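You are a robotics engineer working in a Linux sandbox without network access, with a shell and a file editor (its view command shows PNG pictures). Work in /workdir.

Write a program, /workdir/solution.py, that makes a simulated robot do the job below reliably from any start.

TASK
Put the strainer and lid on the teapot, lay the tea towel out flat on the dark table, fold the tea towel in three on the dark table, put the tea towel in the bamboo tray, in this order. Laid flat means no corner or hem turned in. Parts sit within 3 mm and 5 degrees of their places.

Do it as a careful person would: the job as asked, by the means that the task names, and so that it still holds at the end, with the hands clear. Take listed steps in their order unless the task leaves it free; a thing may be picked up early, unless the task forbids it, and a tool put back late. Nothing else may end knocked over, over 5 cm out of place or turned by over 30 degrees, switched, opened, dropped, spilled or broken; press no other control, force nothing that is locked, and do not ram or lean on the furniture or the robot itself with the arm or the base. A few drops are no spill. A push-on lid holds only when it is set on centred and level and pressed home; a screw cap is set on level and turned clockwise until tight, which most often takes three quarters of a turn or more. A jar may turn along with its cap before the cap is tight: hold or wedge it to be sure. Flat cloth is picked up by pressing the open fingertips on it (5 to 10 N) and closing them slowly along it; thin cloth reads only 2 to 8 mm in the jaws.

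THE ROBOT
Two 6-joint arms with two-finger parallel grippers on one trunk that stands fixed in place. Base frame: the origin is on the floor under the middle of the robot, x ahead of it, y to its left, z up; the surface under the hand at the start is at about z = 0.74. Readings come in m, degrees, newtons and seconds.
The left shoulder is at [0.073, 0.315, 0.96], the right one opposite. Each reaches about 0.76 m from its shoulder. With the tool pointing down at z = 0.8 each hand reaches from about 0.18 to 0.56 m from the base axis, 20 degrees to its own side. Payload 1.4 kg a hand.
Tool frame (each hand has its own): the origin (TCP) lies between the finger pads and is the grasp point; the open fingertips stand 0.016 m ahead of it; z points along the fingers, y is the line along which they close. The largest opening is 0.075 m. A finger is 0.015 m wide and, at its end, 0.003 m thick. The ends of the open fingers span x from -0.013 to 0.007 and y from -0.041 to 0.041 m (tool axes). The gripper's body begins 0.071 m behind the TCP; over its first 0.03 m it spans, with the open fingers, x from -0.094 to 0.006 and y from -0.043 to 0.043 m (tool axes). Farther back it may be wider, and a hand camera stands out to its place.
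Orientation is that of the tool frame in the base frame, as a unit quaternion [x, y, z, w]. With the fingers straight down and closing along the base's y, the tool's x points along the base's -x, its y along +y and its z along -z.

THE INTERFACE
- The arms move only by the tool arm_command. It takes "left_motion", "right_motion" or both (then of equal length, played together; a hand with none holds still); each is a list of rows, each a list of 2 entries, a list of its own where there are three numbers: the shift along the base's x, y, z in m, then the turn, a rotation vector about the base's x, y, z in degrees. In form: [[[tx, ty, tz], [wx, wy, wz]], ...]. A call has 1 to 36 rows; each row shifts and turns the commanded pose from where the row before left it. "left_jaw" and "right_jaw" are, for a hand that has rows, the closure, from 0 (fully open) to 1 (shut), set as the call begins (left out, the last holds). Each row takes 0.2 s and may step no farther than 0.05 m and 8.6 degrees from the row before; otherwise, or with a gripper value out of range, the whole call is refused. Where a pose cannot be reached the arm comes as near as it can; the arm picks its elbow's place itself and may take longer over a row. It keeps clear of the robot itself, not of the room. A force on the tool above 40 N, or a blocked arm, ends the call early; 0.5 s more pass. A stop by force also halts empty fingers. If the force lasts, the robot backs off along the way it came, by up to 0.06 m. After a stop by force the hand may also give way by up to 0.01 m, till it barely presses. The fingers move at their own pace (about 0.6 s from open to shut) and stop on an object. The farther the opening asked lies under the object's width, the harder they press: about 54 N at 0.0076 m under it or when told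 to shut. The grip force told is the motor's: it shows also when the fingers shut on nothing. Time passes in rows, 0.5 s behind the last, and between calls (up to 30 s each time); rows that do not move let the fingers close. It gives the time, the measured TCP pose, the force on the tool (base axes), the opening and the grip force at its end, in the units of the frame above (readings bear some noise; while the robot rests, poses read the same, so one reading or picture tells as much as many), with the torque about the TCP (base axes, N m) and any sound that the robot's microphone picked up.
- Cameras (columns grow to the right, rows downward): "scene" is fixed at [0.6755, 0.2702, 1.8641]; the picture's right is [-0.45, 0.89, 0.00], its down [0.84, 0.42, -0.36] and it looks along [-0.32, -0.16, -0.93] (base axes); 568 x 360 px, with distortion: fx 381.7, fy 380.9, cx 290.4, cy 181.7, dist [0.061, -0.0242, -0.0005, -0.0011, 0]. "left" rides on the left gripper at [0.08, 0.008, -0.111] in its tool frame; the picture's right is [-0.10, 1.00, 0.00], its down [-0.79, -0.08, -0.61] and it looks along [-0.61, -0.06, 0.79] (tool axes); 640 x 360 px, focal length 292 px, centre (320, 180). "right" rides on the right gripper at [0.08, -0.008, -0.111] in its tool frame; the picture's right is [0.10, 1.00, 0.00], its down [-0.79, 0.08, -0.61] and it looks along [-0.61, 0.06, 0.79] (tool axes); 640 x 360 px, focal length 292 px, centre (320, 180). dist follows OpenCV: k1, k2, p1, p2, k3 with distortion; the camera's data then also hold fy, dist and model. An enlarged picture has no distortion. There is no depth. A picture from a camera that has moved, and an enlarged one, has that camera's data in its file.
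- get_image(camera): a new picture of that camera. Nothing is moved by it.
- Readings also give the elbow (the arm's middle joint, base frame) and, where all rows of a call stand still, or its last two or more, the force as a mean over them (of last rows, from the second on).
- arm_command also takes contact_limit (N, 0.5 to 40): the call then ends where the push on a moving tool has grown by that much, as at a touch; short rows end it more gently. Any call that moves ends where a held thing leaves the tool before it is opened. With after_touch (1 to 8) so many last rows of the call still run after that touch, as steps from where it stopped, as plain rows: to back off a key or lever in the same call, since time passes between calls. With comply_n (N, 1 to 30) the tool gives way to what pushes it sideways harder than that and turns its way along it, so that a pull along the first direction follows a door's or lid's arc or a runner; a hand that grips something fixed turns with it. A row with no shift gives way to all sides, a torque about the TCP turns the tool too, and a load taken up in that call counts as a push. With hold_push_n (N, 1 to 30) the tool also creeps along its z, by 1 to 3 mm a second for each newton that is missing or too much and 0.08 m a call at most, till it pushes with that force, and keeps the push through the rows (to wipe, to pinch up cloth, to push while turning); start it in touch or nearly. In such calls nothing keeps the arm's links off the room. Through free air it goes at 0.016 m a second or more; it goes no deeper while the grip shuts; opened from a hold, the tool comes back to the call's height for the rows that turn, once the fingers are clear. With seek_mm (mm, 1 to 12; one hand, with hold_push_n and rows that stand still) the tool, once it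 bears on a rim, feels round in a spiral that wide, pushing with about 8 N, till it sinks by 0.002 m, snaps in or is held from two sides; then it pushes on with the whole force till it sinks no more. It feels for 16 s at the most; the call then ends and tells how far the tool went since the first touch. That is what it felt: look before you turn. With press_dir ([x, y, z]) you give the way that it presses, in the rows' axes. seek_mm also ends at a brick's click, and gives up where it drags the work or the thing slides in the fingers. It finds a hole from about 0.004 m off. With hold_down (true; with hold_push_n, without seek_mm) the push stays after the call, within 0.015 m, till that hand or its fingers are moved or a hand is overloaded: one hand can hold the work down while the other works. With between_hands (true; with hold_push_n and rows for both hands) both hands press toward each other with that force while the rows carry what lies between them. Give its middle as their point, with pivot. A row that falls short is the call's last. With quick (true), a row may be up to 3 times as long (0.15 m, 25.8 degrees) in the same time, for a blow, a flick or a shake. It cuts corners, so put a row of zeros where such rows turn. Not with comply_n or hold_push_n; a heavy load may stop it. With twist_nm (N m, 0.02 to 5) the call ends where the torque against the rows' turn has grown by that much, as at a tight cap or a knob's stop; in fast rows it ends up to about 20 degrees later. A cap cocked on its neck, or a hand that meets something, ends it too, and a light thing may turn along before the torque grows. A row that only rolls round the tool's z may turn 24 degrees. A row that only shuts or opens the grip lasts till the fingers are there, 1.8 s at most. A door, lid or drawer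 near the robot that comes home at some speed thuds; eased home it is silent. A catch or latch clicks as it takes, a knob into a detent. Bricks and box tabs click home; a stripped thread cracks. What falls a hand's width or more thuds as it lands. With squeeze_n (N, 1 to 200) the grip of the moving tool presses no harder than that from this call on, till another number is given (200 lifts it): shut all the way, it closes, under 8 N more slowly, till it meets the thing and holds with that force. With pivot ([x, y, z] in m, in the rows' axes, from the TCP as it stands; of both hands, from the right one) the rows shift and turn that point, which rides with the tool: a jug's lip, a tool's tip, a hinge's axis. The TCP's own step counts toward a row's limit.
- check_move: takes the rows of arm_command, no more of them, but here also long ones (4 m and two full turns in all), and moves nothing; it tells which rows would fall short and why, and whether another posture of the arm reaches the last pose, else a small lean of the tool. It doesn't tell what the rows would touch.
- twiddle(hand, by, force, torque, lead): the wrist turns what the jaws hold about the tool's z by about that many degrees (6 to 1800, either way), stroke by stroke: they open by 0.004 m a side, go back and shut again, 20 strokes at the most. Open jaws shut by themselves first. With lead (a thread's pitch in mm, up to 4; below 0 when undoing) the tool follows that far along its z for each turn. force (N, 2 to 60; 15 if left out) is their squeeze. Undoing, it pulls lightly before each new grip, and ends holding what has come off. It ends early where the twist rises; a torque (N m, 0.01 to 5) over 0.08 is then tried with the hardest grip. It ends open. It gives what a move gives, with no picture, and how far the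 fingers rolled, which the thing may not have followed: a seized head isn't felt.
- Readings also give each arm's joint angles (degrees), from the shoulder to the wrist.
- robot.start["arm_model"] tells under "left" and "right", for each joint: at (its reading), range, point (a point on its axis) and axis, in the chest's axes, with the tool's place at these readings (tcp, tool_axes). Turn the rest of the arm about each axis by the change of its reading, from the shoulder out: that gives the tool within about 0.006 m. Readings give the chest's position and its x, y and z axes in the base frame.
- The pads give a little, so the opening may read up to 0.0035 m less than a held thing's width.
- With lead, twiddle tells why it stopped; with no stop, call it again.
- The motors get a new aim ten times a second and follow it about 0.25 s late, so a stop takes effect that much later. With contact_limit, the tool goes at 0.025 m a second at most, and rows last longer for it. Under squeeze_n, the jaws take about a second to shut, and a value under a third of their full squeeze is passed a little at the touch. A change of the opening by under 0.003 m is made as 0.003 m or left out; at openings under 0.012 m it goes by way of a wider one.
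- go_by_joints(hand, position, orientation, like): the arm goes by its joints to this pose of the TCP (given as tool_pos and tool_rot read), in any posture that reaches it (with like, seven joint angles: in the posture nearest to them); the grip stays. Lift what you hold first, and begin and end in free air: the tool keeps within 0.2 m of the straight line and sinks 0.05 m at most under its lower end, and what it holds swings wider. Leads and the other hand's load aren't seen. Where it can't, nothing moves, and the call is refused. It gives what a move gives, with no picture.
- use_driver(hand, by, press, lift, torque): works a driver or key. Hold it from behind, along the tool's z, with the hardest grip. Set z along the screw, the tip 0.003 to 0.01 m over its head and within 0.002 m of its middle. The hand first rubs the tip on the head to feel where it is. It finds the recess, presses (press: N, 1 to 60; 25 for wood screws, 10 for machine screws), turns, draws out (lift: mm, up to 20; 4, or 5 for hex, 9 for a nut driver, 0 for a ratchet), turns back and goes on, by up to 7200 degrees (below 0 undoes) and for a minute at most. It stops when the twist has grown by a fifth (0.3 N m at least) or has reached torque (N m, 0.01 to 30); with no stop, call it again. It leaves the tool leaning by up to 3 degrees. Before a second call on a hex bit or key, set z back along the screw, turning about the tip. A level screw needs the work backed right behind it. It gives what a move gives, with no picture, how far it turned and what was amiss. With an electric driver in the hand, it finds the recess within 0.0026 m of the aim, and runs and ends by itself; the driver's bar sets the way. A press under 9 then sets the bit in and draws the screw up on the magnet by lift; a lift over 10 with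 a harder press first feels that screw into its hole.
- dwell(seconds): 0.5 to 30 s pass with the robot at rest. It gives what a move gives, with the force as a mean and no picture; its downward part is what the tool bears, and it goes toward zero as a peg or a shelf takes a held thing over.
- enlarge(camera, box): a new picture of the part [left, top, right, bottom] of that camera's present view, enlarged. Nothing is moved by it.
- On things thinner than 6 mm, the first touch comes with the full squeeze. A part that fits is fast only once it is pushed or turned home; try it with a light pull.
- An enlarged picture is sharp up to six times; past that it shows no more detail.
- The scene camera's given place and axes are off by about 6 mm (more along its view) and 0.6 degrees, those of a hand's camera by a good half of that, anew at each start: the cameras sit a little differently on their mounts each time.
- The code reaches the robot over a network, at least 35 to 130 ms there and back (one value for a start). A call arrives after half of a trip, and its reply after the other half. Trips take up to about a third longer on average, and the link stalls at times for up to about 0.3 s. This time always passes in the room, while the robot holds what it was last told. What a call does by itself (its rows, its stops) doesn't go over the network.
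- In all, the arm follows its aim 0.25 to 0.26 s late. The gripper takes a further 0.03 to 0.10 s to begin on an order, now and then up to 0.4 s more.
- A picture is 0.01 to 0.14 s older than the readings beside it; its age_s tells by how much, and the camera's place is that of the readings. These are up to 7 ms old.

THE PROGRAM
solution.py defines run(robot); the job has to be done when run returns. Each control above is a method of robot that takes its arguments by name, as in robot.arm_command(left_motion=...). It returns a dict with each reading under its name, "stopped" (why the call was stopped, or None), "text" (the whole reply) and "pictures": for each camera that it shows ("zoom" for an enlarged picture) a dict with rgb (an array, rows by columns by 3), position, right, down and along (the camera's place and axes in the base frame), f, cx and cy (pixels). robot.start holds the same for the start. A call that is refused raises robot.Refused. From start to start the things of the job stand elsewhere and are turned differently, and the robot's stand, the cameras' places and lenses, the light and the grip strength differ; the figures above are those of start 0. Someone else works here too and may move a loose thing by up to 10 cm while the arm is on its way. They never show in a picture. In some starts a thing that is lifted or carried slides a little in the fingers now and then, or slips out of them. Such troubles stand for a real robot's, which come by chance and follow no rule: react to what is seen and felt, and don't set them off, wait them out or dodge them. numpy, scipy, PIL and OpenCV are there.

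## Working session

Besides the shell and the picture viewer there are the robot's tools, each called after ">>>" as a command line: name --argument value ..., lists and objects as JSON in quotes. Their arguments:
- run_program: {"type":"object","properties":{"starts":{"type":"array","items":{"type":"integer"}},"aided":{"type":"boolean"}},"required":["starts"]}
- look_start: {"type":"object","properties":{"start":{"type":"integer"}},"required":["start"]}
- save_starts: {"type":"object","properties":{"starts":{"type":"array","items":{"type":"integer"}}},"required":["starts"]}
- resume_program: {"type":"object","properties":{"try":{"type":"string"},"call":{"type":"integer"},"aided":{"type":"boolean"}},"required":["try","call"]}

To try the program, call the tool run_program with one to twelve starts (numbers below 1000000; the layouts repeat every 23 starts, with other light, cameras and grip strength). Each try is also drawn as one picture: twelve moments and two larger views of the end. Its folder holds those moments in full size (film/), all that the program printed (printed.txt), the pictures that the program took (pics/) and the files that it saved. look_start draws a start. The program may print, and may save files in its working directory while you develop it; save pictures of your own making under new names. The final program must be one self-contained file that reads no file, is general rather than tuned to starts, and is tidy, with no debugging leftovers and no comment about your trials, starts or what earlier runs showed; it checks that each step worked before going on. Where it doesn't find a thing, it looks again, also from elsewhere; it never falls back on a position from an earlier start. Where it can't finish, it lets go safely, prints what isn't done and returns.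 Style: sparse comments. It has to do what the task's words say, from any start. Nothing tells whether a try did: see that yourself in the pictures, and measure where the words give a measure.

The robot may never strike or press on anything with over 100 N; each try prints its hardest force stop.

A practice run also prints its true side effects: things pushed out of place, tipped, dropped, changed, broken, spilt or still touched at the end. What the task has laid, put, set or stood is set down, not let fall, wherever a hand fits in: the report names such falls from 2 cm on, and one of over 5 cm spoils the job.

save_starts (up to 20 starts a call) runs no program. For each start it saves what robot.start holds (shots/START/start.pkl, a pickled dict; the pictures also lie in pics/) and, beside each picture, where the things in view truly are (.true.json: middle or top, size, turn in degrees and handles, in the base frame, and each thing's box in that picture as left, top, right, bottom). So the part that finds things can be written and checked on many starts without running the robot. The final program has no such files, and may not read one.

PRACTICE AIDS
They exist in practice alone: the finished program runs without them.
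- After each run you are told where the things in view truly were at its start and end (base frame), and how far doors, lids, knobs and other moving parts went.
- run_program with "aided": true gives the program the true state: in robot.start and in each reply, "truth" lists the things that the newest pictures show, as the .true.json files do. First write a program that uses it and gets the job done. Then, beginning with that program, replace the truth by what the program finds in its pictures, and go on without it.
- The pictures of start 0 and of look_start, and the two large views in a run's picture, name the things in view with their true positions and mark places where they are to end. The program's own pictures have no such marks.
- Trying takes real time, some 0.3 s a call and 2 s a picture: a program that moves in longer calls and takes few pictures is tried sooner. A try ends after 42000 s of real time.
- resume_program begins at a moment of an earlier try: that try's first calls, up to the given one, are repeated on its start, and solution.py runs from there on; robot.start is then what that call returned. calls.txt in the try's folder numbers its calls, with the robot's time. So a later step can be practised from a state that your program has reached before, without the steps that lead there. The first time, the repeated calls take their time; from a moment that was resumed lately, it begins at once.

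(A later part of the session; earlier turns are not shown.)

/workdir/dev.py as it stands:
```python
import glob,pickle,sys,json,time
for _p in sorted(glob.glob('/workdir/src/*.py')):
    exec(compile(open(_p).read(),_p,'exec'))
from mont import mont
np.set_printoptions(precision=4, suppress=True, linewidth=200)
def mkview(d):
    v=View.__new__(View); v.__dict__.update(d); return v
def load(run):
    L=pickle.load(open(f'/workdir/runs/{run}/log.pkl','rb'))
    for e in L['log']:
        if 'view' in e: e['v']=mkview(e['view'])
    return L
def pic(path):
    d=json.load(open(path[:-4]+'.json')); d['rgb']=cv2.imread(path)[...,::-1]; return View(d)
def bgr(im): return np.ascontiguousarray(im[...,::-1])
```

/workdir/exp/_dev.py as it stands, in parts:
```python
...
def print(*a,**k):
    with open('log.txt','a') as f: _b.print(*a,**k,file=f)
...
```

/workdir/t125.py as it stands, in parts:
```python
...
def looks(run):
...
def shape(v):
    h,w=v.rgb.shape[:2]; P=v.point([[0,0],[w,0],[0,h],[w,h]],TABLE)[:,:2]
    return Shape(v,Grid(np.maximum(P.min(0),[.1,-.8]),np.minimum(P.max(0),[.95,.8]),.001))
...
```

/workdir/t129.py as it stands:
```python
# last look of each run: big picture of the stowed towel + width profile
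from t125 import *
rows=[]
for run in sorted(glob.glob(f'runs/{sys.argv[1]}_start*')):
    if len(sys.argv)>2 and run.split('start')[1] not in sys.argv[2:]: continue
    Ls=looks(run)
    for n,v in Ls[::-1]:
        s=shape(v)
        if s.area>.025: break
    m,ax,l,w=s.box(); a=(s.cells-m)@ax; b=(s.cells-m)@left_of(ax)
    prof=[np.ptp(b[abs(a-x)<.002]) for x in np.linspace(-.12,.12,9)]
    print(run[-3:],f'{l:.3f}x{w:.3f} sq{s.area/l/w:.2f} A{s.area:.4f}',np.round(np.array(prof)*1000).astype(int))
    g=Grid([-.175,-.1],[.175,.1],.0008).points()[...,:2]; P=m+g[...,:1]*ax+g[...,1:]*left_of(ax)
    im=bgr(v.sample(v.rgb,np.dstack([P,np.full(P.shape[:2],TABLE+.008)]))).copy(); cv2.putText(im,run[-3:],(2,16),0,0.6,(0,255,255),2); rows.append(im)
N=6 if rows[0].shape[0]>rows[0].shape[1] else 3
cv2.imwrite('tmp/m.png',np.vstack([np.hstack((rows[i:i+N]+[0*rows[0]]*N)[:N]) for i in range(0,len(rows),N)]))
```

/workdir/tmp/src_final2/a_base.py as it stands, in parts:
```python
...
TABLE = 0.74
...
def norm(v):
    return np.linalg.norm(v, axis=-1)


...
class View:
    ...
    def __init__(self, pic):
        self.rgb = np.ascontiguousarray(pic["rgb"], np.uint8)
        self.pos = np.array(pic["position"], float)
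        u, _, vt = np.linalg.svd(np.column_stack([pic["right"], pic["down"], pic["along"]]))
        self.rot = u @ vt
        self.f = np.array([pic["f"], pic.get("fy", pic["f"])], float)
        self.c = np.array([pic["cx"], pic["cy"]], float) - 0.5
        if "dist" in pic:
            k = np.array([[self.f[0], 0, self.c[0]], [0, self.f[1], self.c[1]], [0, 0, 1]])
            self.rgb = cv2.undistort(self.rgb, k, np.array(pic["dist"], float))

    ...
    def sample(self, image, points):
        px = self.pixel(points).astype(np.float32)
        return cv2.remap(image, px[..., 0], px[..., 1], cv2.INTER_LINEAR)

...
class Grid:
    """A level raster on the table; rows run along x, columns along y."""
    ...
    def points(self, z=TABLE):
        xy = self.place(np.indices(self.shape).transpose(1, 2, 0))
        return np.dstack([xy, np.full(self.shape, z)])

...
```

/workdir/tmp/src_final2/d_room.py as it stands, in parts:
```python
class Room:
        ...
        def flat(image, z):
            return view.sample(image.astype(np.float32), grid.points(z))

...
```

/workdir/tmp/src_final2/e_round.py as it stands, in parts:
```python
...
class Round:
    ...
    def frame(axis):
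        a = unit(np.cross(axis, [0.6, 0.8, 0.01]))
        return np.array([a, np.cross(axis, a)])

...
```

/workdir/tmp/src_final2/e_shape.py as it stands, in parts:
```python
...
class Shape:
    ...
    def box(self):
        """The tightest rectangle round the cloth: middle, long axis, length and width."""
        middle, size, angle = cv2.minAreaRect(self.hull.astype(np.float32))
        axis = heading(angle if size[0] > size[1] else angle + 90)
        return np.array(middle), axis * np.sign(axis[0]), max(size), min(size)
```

View /workdir/runs/088_start451/film.png

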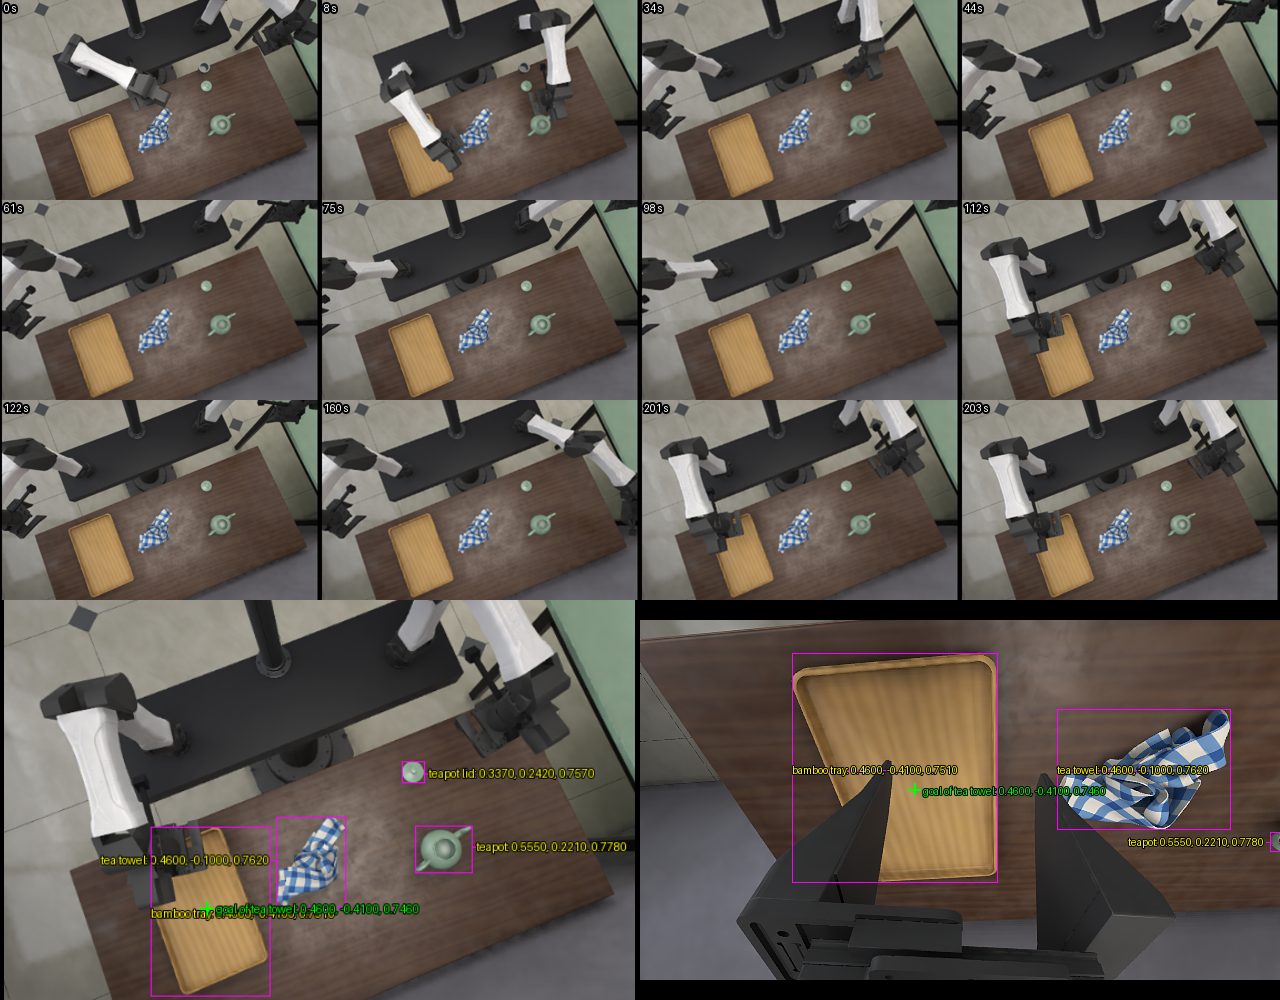

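View /workdir/runs/088_start450/film.png

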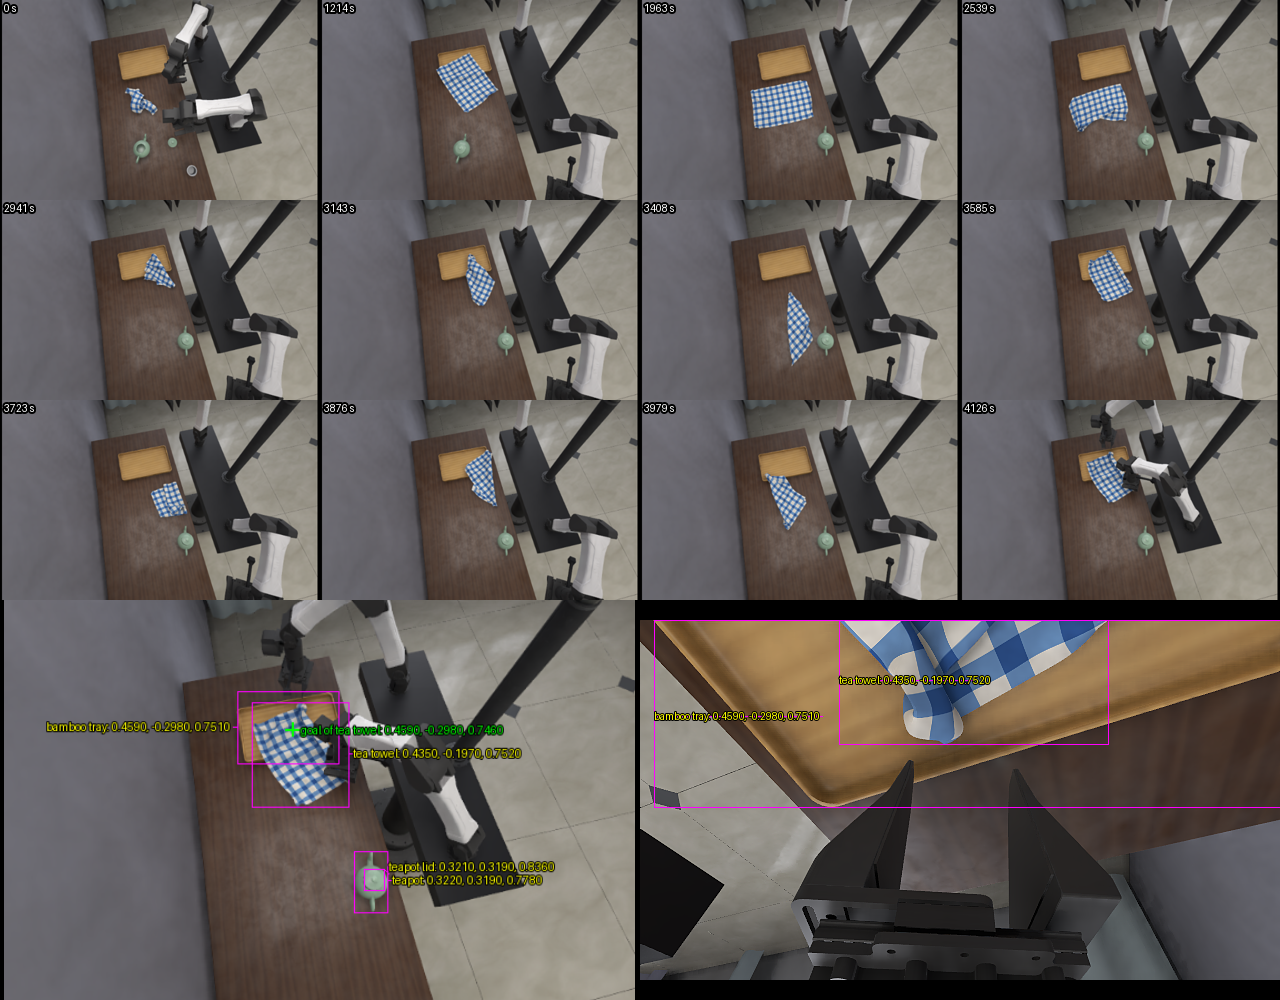

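```bash
cd /workdir; cat src/f_teapot.py
```

```text
# The heights: of a part's first edge over the table and over its seat's, of that over the pot's, and of the fingertips over the part's.
Part = collections.namedtuple("Part", "name shape top seat standing seated base grip depth width fallen rests")


class Teapot:
    """Puts the strainer and the lid on the teapot with the left hand."""

    PARTS = (Part("strainer", STRAINER, FLANGE, POT, 0.06, 0.01, 0, -0.008, 0.05, 0.057, FALLEN_STRAINER, (84.5, 180)),
             Part("lid", LID, LID, FLANGE, 0.0115, 0.004, 0.01, 0.0105, 0.0075, 0.017, FALLEN_LID, (134,)))
    HAND = "left"
    SQUARE = np.array([[1, 1, 0], [1, -1, 0], [-1, 1, 0], [-1, -1, 0]])

    def __init__(self, rig, room, planner):
        self.rig, self.room, self.planner = rig, room, planner
        self.held, self.inside, self.placed = None, None, set()

    def survey(self, attempt=0):
        self.planner.park(way=attempt)
        self.room.survey(self.rig.look("scene"))

    def look(self, middle, pot=None, size=0.042):
        points = [middle + size * self.SQUARE] + ([] if pot is None else [pot - 0.03 * UP + 0.048 * self.SQUARE])
        return self.rig.close_up(self.HAND, np.concatenate(points))

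    def home(self, part):
        return at(self.room.pot, self.room.POT_TOP + part.base + part.seated)

    def locate(self, part, attempt):
        """Looks for a part on the table and on the pot, however it lies."""
        room, fits = self.room, []
        room.loose.add(part.name)
        self.survey(attempt)
        spots = room.suspects[part.name]
        for spot in spots + [room.pot] * all(norm(p - room.pot) > 0.04 for p in spots):
            seen = at(spot, TABLE + part.standing)
            view = self.rig.close_up("scene", seen + 0.07 * self.SQUARE)
            if norm(spot - room.pot) < 0.04:
                axes = [tilted(tilt, yaw) for tilt in range(12, 61, 12) for yaw in range(0, 360, 20)]
                level = [(self.home(part), UP)] + [(self.home(part) + at(0.02 * heading(a), part.depth), UP) for a in range(0, 360, 60)]
                askew = [(self.home(part) + (part.depth - 0.005) * axis, axis) for axis in axes]
                found = sorted((fit for guesses in (level, askew) for fit in part.fallen.poses(view, guesses, 0.02, 0.003)),
                               key=lambda fit: -fit.share - 0.05 * (fit.axis[2] > 0.99))
            else:
                axes = [tilted(tilt, yaw) for tilt in part.rests for yaw in range(0, 360 if tilt < 180 else 1, 12)]
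                guesses = [(UP, part.standing)] + [(axis, part.fallen.lowest(axis)) for axis in axes]
                guesses = [(view.point(view.pixel(seen), TABLE + z - part.depth / 2 * axis[2]) + part.depth / 2 * axis, axis)
                           for axis, z in guesses]
                found = part.fallen.poses(view, guesses, 0.02)
            green = Colours(view.rgb).green
            fits += [fit for fit in found if room.on_table(fit.middle - part.depth / 2 * fit.axis) > 0
                     and (green[part.fallen.cover(view, fit)].mean() > 0.4) == (part.name == "lid")][:1]
            if fits and fits[-1].share > 0.38:
                break
        if not any(fit.share > 0.25 for fit in fits):
            raise Mishap
        return max(fits, key=lambda fit: fit.share)

    def grip_pose(self, part, middle, rot):
        """The tool's place with the fingertips' lowest corner at the part's grip height."""
        return middle + (part.grip + 0.007 * abs(rot[2, 0])) * UP + 0.004 * rot[:, 2] * [1, 1, 0] - TIP * rot[:, 2]

    def costs(self, tip, rise, rots):
        (q, low), (_, high) = (self.planner.strain(self.HAND, tip + z * UP, rots) for z in (0, rise))
        return low + high + (q[..., 5] / 200) ** 2

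    def turns(self, part, here, there, leans=(0, 10, 20, 30, 38)):
        """The hand's turns for taking a part and for setting it down, at one lean; and their cost."""
        rots = np.array([[tool(yaw, lean) for yaw in range(-180, 180, 5)] for lean in leans])
        first, last = self.costs(here + part.grip * UP, 0.05, rots), self.costs(there + part.grip * UP, part.depth + 0.02, rots)
        total = first.min(1) + last.min(1) + (np.array(leans) / 60) ** 2
        k = total.argmin()
        return rots[k, first[k].argmin()], rots[k, last[k].argmin()], total[k]

    def nudge(self, pos, rot):
        """Moves the command by what the hand lacks of a pose."""
        here, turned = self.rig.pose(self.HAND)
        n = int(max(norm(pos - here) / 0.02, norm(turn_of(rot @ turned.T)) / 5)) + 1
        return self.rig.send({self.HAND: [((pos - here) / n, turn_of(rot @ turned.T) / n)] * n})

    def holds(self, width):
        return abs(self.rig.width(self.HAND) - width) < 0.005 and self.HAND not in self.rig.slipped

    def let_go(self):
        self.held = None
        self.rig.jaws({self.HAND: max(0, 1 - (self.rig.width(self.HAND) + 0.025) / 0.075)}, rows=2)
        self.rig.settle([self.HAND])
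        self.rig.shift({self.HAND: 0.04 * UP})

    def hover(self, pos, rot):
        if not self.planner.travel({self.HAND: (pos + TIP * rot[:, 2] + 0.045 * UP, rot)}, jaws={self.HAND: 0}):
            raise Mishap
        self.rig.sight(self.HAND)

    def grip(self, part, fit, width):
        self.rig.jaws({self.HAND: 1}, rows=3, squeeze_n=30)
        if not self.holds(width):
            self.let_go()
            raise Mishap
        self.rig.settle([self.HAND])
        self.room.lift(part.name)
        self.held = part
        self.note(fit)

    def note(self, fit):
        """Keeps the place and the axis of the held part in the tool's frame."""
        pos, rot = self.rig.pose(self.HAND)
        self.inside = fit._replace(middle=(fit.middle - pos) @ rot, axis=fit.axis @ rot)

    def take(self, part, fit, rot):
        """Grips a nearly upright part that was seen near a pose."""
        shape = part.top if 0 < fit.middle[2] - Room.POT_TOP < part.depth else part.shape
        self.hover(self.grip_pose(part, fit.middle, rot), rot)
        for reach in (0.016, 0.006, 0.004, 0.004):
            fit = shape.find(self.look(fit.middle), fit.middle, fit.axis, reach, 2 if shape is part.shape else 6, least=0.5)
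            if not fit:
                self.rig.shift({self.HAND: 0.04 * UP})
                raise Mishap
            if norm(self.grip_pose(part, fit.middle, rot) - self.rig.pos(self.HAND)) < 0.0018:
                break
            self.nudge(self.grip_pose(part, fit.middle, rot), rot)
        self.grip(part, fit, part.width)

    def align(self, part, shapes, seat, height, slack):
        """Brings the held part level to a height over a seat, by sight; returns both middles, or None."""
        rig, hand = self.rig, self.HAND
        for k in range(10):
            if not self.holds(part.width):
                raise Mishap
            pos, rot = rig.pose(hand)
            _, middle, axis = self.inside
            view = self.look(pos + rot @ middle, seat)
            pos, rot = rig.pose(hand)
            tries = (shapes[0].find(view, pos + rot @ middle, rot @ turn([0, tilt, 0]) @ axis, play=4, least=least)
                     for least in (0.6, 0.45) for tilt in (0, 7, -7, 15, -15))
            held = next(filter(None, tries), None)
            found = held and shapes[1].find(view, seat, reach=0.006 if k else 0.014, hidden=shapes[0].cover(view, held))
            if not found or rig.reading(hand)[0][2] - rig.aim[hand][0][2] > 0.02:
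                return None
            self.note(held)
            seat, level = found.middle, np.degrees(np.cross(held.axis, UP))
            miss = seat + height * UP - held.middle
            if norm(miss[:2]) < slack + 0.00012 * k and abs(miss[2]) < 0.003 and norm(level) < 1.5:
                return held.middle, seat
            if self.nudge(seat + height * UP + turn(level) @ (pos - held.middle), turn(level) @ rot) and norm(level) > 8:
                raise Mishap
        return None

    def lower(self, pos, rot):
        """Lowers the hand to a pose, feeling round in a small circle if it stops short; False if it doesn't get there."""
        ring = np.array([at(r * heading(45 * k), 0) for k, r in enumerate([0] + [0.005] * 9 + [0])])
        for attempt in range(3):
            stopped = self.nudge(pos, rot) if attempt < 2 else self.rig.send({self.HAND: [(by, 0 * UP) for by in np.diff(ring, axis=0)]})
            if stopped or (short := self.rig.pos(self.HAND)[2] - pos[2]) > 0.014:
                return False
            if short < 0.005:
                return True
        return False

    def insert(self, part, middle, seat):
        """Lowers an aligned part into its seat and centres it on the pot; returns the middle of the pot's mouth, or None."""
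        pos, rot = self.rig.pose(self.HAND)
        home = pos + seat + part.seated * UP - middle
        stops = [part.depth - 0.012, 0.01] if part.seat is POT else [0.002]
        if not all(self.lower(home + height * UP, rot) for height in stops):
            return None
        centred = self.align(part, (part.top, BELLY), seat - part.base * UP, part.base + part.seated + 0.0015, 0.0007)
        return centred and centred[1:]

    def set_down(self, spot, rot):
        """Carries the held part to a place on the table and lets go."""
        rig, hand = self.rig, self.HAND
        tip = spot + rot @ (TIP * UP - self.inside.middle)
        rig.shift({hand: 0.05 * UP})
        self.planner.travel({hand: (tip + 0.025 * UP, rot)})
        rig.move({hand: [(tip - TIP * rot[:, 2] - 0.004 * UP, rot)]}, step=0.008)
        self.let_go()

    def free_spots(self, part, middle):
        """Free places near a part, each with the cost of bringing it home from there."""
        self.room.lift(part.name)
        spots = [at(middle[:2] + r * heading(a), TABLE + part.standing) for r in (0.06, 0.11, 0.17) for a in range(0, 360, 45)]
        return [(self.turns(part, p, self.home(part))[2] + norm(p - middle), p) for p in spots if self.room.free(p) > 0.045]

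    def put_down(self):
        """Sets a part that is still held down on a free place."""
        part, self.held = self.held, None
        if part and self.rig.width(self.HAND) > 0.005 and self.HAND not in self.rig.slipped:
            tip = self.rig.tip(self.HAND)
            spot = min(self.free_spots(part, tip), key=lambda spot: spot[0], default=(0, at(tip, TABLE + part.standing)))[1]
            rot = self.turns(part, spot, self.home(part))[0]
            self.set_down(spot, turn(np.degrees(np.cross(rot @ self.inside.axis, UP))) @ rot)

    def move_aside(self, part, fit, cost):
        """Moves a part to a free place from which it is easier to bring home, if there is one."""
        plans = [(self.turns(part, fit.middle, p, (-30, -20, -10, 0, 20)), onward, p) for onward, p in self.free_spots(part, fit.middle)]
        plans = [(turns[2] + onward, turns, p) for turns, onward, p in plans if turns[2] + onward < cost - 1]
        if not plans:
            return None
        _, (first, last, _), spot = min(plans, key=lambda plan: plan[0])
        self.take(part, fit, first)
        self.set_down(spot, last)
        return fit._replace(middle=spot)

    def swing(self, part, fit, spots):
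        """For a fallen part: the tool's place and turn for a grip on its rim, a place for it, and the turn that rights it."""
        leans, yaws = np.arange(-45, 56, 5), np.arange(-180, 180, 10)
        lasts = np.array([[tool(yaw, lean) for yaw in yaws] for lean in leans])
        tilt = min(np.degrees(np.arccos(fit.axis[2])), 84)
        rim = fit.middle - part.seated / 2 * fit.axis
        rim[2] = max(rim[2], TABLE + 0.016)
        height = part.standing - 0.01 if fit.axis[2] > -0.3 else 0.024
        ends = np.array([onward + self.costs(at(p, TABLE + height), 0.03, lasts) for onward, p in spots])
        # Where no good swing is to be had, the part is only moved to lie across the arm, at an easy distance.
        outs = np.array([p[:2] for _, p in spots]) - self.rig.arms[self.HAND].base
        awkward = 4 * (unit(outs) @ heading(yaws).T) ** 2 + over(abs(outs[:, :1] - 0.33), 0.03, 0.06)
        plans, upright = [], (leans / 60) ** 2
        for sign in (1, -1):
            firsts = np.array([tool(bearing(sign * fit.axis), lean) for lean in leans])
            swung = sign * (leans - leans[:, None])[:, None, :, None]
            total = ((self.costs(rim - 0.005 * UP, 0.05, firsts) + upright)[:, None, None, None] + ends + upright[:, None]
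                     + np.minimum(((tilt - swung) / 10) ** 2, 6 + (swung / 5) ** 2 + awkward[:, None]))
            i, k, j, yaw = np.unravel_index(total.argmin(), total.shape)
            plans.append((total.min(), rim + firsts[i] @ [0.003, 0, 0.007 - TIP], firsts[i], spots[k][1], lasts[j, yaw]))
        cost, *plan = min(plans, key=lambda plan: plan[0])
        if cost > 60:
            raise Mishap
        return plan

    def set_upright(self, part, fit):
        """Takes a fallen part by its rim, swings it toward upright and sets it down."""
        spots = sorted(self.free_spots(part, fit.middle), key=lambda spot: spot[0])[:12]
        if not spots:
            raise Mishap
        for reach in (0.016, 0.005):
            self.hover(*self.swing(part, fit, spots)[:2])
            view = self.look(fit.middle - part.depth / 2 * fit.axis, size=0.05)
            tilts = np.array(list(itertools.product((-9, 0, 9), repeat=2))) @ Round.frame(fit.axis)
            fit = part.fallen.poses(view, [(fit.middle, turn(tilt) @ fit.axis) for tilt in tilts], reach, 0.005)[0]
            if fit.share < 0.3:
                raise Mishap
        pos, first, spot, last = self.swing(part, fit, spots)
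        self.rig.move({self.HAND: [(pos + 0.045 * UP, first), (pos, first)]}, step=0.015)
        self.nudge(pos, first)
        self.grip(part, fit, 0.057)
        axis = last @ self.inside.axis
        self.set_down(at(spot, TABLE + max(part.fallen.lowest(axis), part.standing * axis[2])), last)

    def check(self, part, mouth):
        """How a part lies on the pot, and how far from its place; no pose if it isn't there."""
        home = mouth + (part.base + part.seated) * UP
        view = self.look(home, mouth)
        top = part.top.find(view, home, play=4)
        pot = top and BELLY.find(view, mouth, hidden=part.top.cover(view, top))
        if not pot:
            return top, np.inf
        self.room.pot = pot.middle[:2]
        miss = top.middle - pot.middle - (home - mouth)
        return top, max(norm(miss[:2]), abs(miss[2]), 0.04 * norm(top.axis[:2]))

    def put_on(self, part, fit):
        """Takes a part to the teapot; returns how it lies then, if that is known, and how far from its place."""
        rig, hand, room = self.rig, self.HAND, self.room
        first, last, cost = self.turns(part, fit.middle, self.home(part))
        if cost > 2 and fit.middle[2] < room.POT_TOP and (aside := self.move_aside(part, fit, cost)):
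            return aside, np.inf
        self.take(part, fit, first)
        height = part.seated + part.depth + 0.01
        for attempt in range(3):
            seat = at(room.pot, room.POT_TOP + part.base)
            tip = seat + height * UP + last @ (TIP * UP - self.inside.middle)
            way = [at(rig.tip(hand), tip[2] + 0.012), tip + 0.012 * UP, tip + 0.002 * UP]
            self.planner.follow({hand: way}, {hand: last}, exact=True, step=0.035)
            if not self.holds(part.width):
                raise Mishap
            rig.settle([hand])
            rig.sight(hand)
            aligned = self.align(part, (part.shape, part.seat), seat, height, 0.001)
            mouth = aligned and self.insert(part, *aligned)
            if mouth:
                self.let_go()
                return self.check(part, *mouth)
            rig.move({hand: [(at(rig.pos(hand), tip[2] + 0.02), last)]}, step=0.02)
            if not aligned:
                self.survey(attempt)
                last = turn([0, 0, bearing(room.pot - rig.arms[hand].base) - bearing(seat[:2] - rig.arms[hand].base)]) @ last
        raise Mishap

    def place(self, part):
        """Works until a part sits in its place."""
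        room, seated, looks = self.room, 0, itertools.count()
        fit = Fit(1, at(room.parts[part.name], TABLE + part.standing), UP) if part.name in room.parts else None
        for attempt in range(12):
            try:
                fit = fit or self.locate(part, next(looks) // 2)
                if fit.axis[2] < 0.97:
                    fit = self.set_upright(part, fit)
                    continue
                fit, miss = self.put_on(part, fit)
            except Mishap:
                self.put_down()
                fit, miss = None, np.inf
            if miss < 0.0018 + 0.0004 * min(seated, 2):
                room.pot_top = self.home(part)[2] + 0.024 * (part.shape is LID)
                self.placed.add(part.name)
                return
            seated += miss < np.inf
        raise Failure(f"the {part.name} could not be seated")

    def close(self):
        """Puts on whichever parts are not on yet, and lifts the limit on the grip."""
        self.planner.park([OTHER[self.HAND]])
        for part in self.PARTS:
            if part.name not in self.placed:
                self.place(part)
        self.rig.jaws({self.HAND: 0}, squeeze_n=200)

    def still_closed(self):
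        lid = self.PARTS[-1]
        for attempt in range(3):
            with contextlib.suppress(Mishap):
                fit = self.locate(lid, attempt)
                if norm(fit.middle[:2] - self.room.pot) < 0.015 and fit.axis[2] > 0.97:
                    return True
        self.placed.discard(lid.name)
        return False
```

```bash
cd /workdir; ls -l --time-style=full-iso solution.py runs/088_start*/film.png | awk '{print $6,substr($7,1,8),$9}'; ls -lt --time-style=full-iso /tmp/bash_jobs.$UID | head -8 | awk '{print $6,substr($7,1,8),$9}'; uptime; ls runs/088_start451/pics | head -70 | tr '\n' ' '
```

```text
1970-01-01 00:00:00 runs/088_start449/film.png
1970-01-01 00:00:00 runs/088_start450/film.png
1970-01-01 00:00:00 runs/088_start451/film.png
1970-01-01 00:00:00 runs/088_start452/film.png
1970-01-01 00:00:00 runs/088_start453/film.png
1970-01-01 00:00:00 runs/088_start454/film.png
1970-01-01 00:00:00 runs/088_start455/film.png
1970-01-01 00:00:00 runs/088_start456/film.png
1970-01-01 00:00:00 runs/088_start457/film.png
1970-01-01 00:00:00 runs/088_start458/film.png
1970-01-01 00:00:00 runs/088_start459/film.png
1970-01-01 00:00:00 runs/088_start460/film.png
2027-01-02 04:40:58 solution.py
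  
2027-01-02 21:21:26 0fbee3cde01a
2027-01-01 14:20:42 700e03809bce
 21:21:26 up 1 day,  7:00,  0 users,  load average: 0.00, 0.00, 0.00
000_left.json 000_left.png 000_right.json 000_right.png 000_scene.json 000_scene.png 002_scene.json 002_scene.png 003_zoom.json 003_zoom.png 004_zoom.json 004_zoom.png 005_zoom.json 005_zoom.png 006_zoom.json 006_zoom.png 007_zoom.json 007_zoom.png 008_zoom.json 008_zoom.png 010_left.json 010_left.png 011_right.json 011_right.png 014_left.json 014_left.png 015_right.json 015_right.png 017_left.json 017_left.png 018_right.json 018_right.png 022_left.json 022_left.png 023_zoom.json 023_zoom.png 026_zoom.json 026_zoom.png 028_zoom.json 028_zoom.png 033_scene.json 033_scene.png 034_zoom.json 034_zoom.png 035_zoom.json 035_zoom.png 036_zoom.json 036_zoom.png 037_zoom.json 037_zoom.png 038_zoom.json 038_zoom.png 040_scene.json 040_scene.png 041_zoom.json 041_zoom.png 042_zoom.json 042_zoom.png 043_zoom.json 043_zoom.png 044_zoom.json 044_zoom.png 046_zoom.json 046_zoom.png 049_scene.json 049_scene.png 050_zoom.json 050_zoom.png 051_zoom.json 051_zoom.png 
```

```bash
cd /workdir; python3 t125.py 088 449 452 453 454 455 456 457 458 459 460; cp tmp/m.png tmp/m1.png; python3 t129.py 088 449 452 453 454 455 456 457 458 459 460; cp tmp/m.png tmp/m2.png; cat t126.py
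```

```text
449 186 0.420x0.300 sq0.97 th0.37 | 449 206 0.303x0.149 sq0.93 th0.46 | 449 226 0.295x0.152 sq0.89 th0.44 | 10 looks
452 304 0.423x0.304 sq0.96 th0.38 | 452 327 0.303x0.152 sq0.97 th0.45 | 452 347 0.310x0.149 sq0.89 th0.42 | 13 looks
453 418 0.417x0.298 sq0.96 th0.39 | 453 433 0.303x0.149 sq0.90 th0.39 | 453 452 0.296x0.154 sq0.91 th0.42 | 22 looks
454 132 0.420x0.303 sq0.95 th0.37 | 454 149 0.307x0.154 sq0.94 th0.45 | 454 171 0.295x0.147 sq0.94 th0.44 | 8 looks
455 501 0.416x0.295 sq0.96 th0.38 | 455 520 0.304x0.148 sq0.92 th0.47 | 455 569 0.299x0.143 sq0.94 th0.43 | 29 looks
456 269 0.420x0.300 sq0.97 th0.35 | 456 297 0.305x0.146 sq0.92 th0.39 | 456 317 0.298x0.142 sq0.94 th0.41 | 13 looks
457 154 0.420x0.302 sq0.97 th0.38 | 457 171 0.302x0.152 sq0.96 th0.39 | 457 218 0.306x0.153 sq0.93 th0.42 | 10 looks
458 203 0.416x0.300 sq0.96 th0.38 | 458 218 0.301x0.148 sq0.95 th0.42 | 458 238 0.306x0.150 sq0.93 th0.41 | 10 looks
459 180 0.417x0.299 sq0.97 th0.44 | 459 200 0.308x0.151 sq0.91 th0.42 | 459 221 0.298x0.152 sq0.90 th0.44 | 10 looks
460 524 0.411x0.295 sq0.98 th0.38 | 460 542 0.300x0.140 sq0.95 th0.43 | 460 561 0.308x0.147 sq0.91 th0.44 | 35 looks
449 0.295x0.152 sq0.89 A0.0399 [142 146 145 145 144 144 143 145 148]
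452 0.310x0.149 sq0.89 A0.0414 [141 143 145 146 141 137 136 136 136]
453 0.296x0.154 sq0.91 A0.0412 [140 142 147 148 150 151 152 150 152]
454 0.295x0.147 sq0.94 A0.0407 [140 140 142 142 143 143 142 137 133]
455 0.299x0.143 sq0.94 A0.0402 [131 131 130 132 139 138 139 142 143]
456 0.298x0.142 sq0.94 A0.0399 [139 136 134 131 136 137 138 139 139]
457 0.306x0.153 sq0.93 A0.0432 [143 146 145 144 144 145 148 150 149]
458 0.306x0.150 sq0.93 A0.0426 [142 142 138 141 144 142 142 146 147]
459 0.298x0.152 sq0.90 A0.0407 [136 140 140 138 139 140 140 144 149]
460 0.308x0.147 sq0.91 A0.0413 [132 139 143 144 144 144 142 142 146]
from t125 import *
rows=[]
for run in sorted(glob.glob(f'runs/{sys.argv[1]}_start*')):
    Ls=looks(run); k=0
    for n,v in Ls[::-1]:
        s=shape(v)
        if s.area>.108 and .39<s.box()[2]<.45 and s.box()[3]<.33: break
    print(run[-3:],n,round(s.area,3),s.flat())
    ims=[bgr(v.sample(v.rgb,Grid(p+.015*i-.04,p+.015*i+.04,.0006).points(TABLE+.003)))[:132,:132] for p,i in s.frame()]
    im=np.hstack(ims); cv2.putText(im,run[-3:],(2,13),0,0.5,(0,255,255),2); rows.append(im)
N=3; cv2.imwrite('tmp/m.png',np.vstack([np.hstack((rows[i:i+N]+[0*rows[0]]*N)[:N]) for i in range(0,len(rows),N)]))
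```

View /workdir/tmp/m1.png

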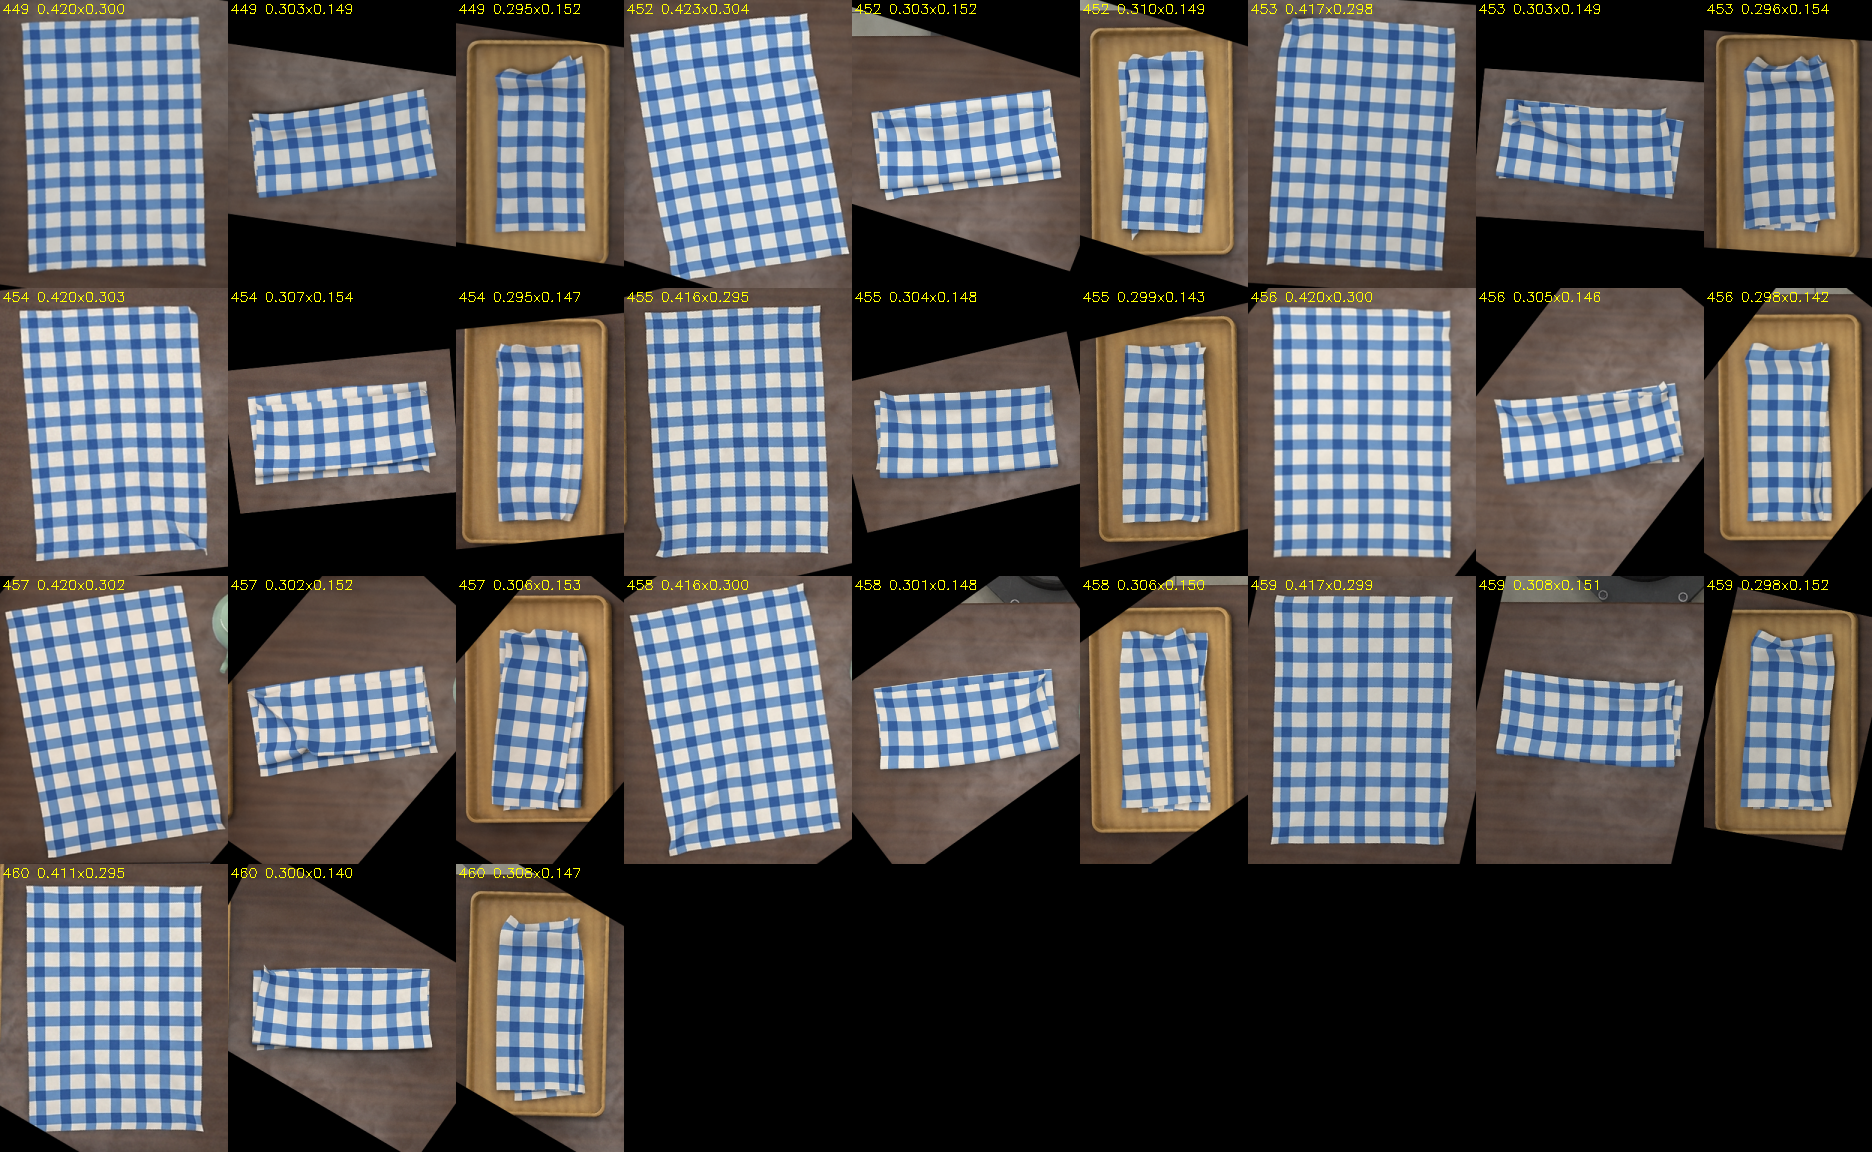

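View /workdir/tmp/m2.png

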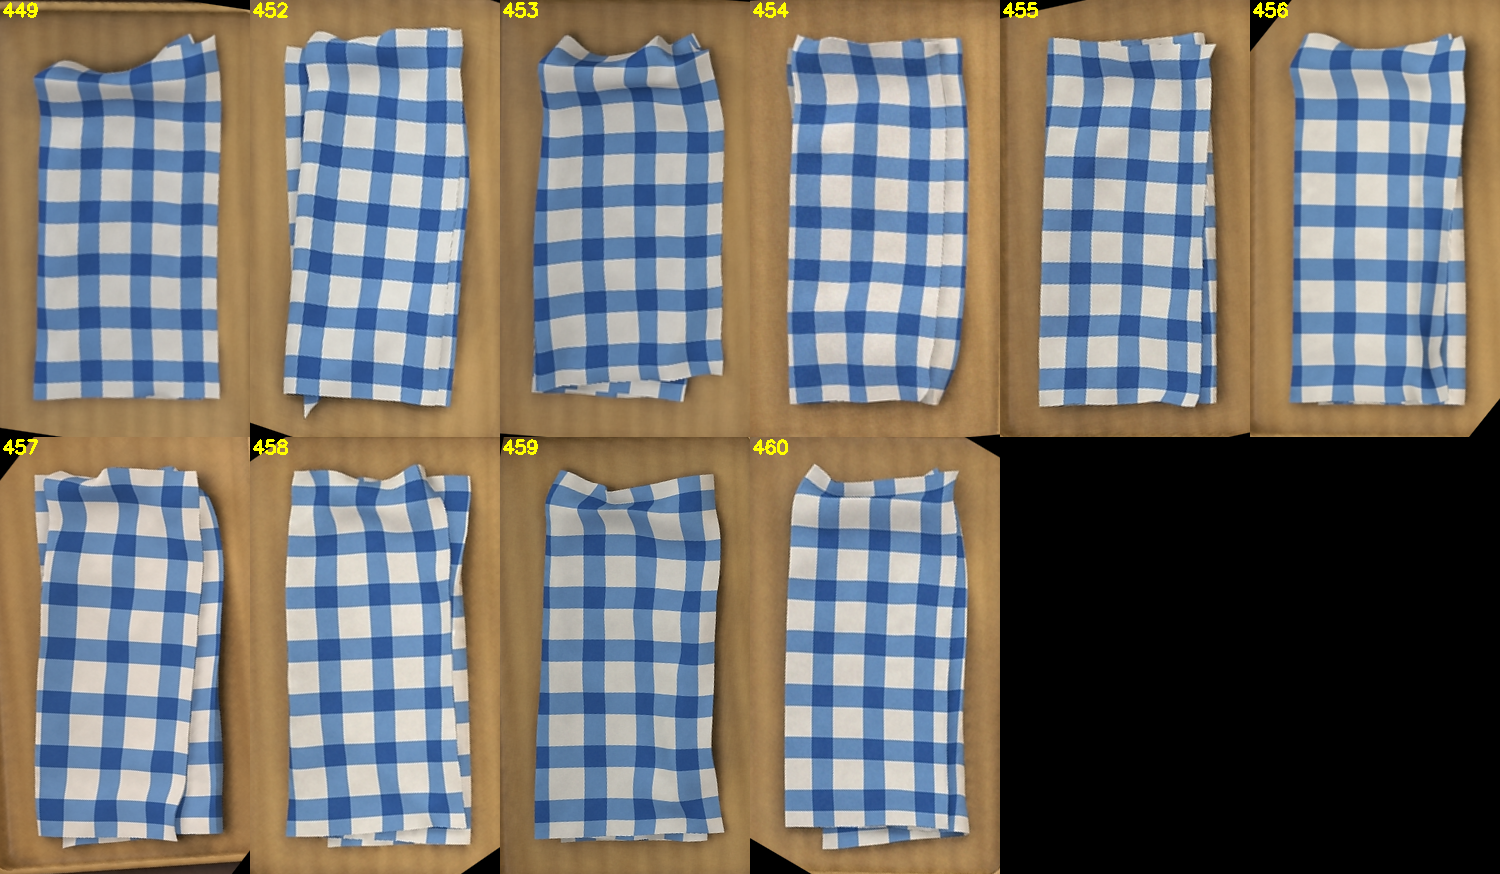

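```bash
cd /workdir; cat > t132.py <<'E'
from t125 import *
rows=[]
for n0 in sys.argv[2:]:
    run=f'runs/{sys.argv[1]}_start{n0}'
    for n,v in looks(run)[::-1]:
        s=shape(v)
        if s.area>.108 and .39<s.box()[2]<.45 and s.box()[3]<.33: break
    print(n0,n,round(s.area,3),s.flat(),[int(1000*norm(s.outline-p).min()) for p,i in s.frame()])
    ims=[bgr(v.sample(v.rgb,Grid(p+.025*i-.045,p+.025*i+.045,.0005).points(TABLE+.003)))[:178,:178] for p,i in s.frame()]
    im=np.hstack(ims); cv2.putText(im,n0,(2,15),0,0.6,(0,255,255),2); rows.append(im)
N=2; cv2.imwrite('tmp/m.png',np.vstack([np.hstack((rows[i:i+N]+[0*rows[0]]*N)[:N]) for i in range(0,len(rows),N)]))
E
python3 t132.py 088 449 452 453 454 455 456 457 458 459 460
python3 - <<'E'
import cv2,numpy as np,json
P='runs/088_start451/pics/'
fs=['000_scene','022_left','023_zoom','026_zoom','028_zoom','033_scene']
ims=[]
for f in fs:
    im=cv2.imread(P+f+'.png'); k=min(520/im.shape[1],360/im.shape[0]); im=cv2.resize(im,None,fx=k,fy=k); c=np.zeros((360,520,3),np.uint8); c[:im.shape[0],:im.shape[1]]=im[:360,:520]
    cv2.putText(c,f,(2,15),0,0.6,(0,255,255),2); ims.append(c); print(f,json.load(open(P+f+'.json')).get('position'))
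cv2.imwrite('tmp/m2.png',np.vstack([np.hstack(ims[:3]),np.hstack(ims[3:])]))
E
```

```text
449 186 0.122 True [5, 2, 4, 3]
452 304 0.123 True [2, 16, 15, 7]
453 418 0.12 True [8, 2, 10, 18]
454 132 0.121 True [4, 13, 18, 3]
455 501 0.118 True [6, 8, 4, 2]
456 269 0.123 True [4, 3, 8, 3]
457 154 0.124 True [2, 6, 9, 2]
458 203 0.12 True [12, 4, 6, 7]
459 180 0.121 True [12, 1, 2, 5]
460 524 0.119 True [1, 16, 2, 2]
000_scene [0.45, -0.0711, 1.8989]
022_left [0.2923, 0.3803, 0.9126]
023_zoom [0.292, 0.3802, 0.9126]
026_zoom [0.2899, 0.3838, 0.8614]
028_zoom [0.2903, 0.3837, 0.8617]
033_scene [0.45, -0.0711, 1.8989]
```

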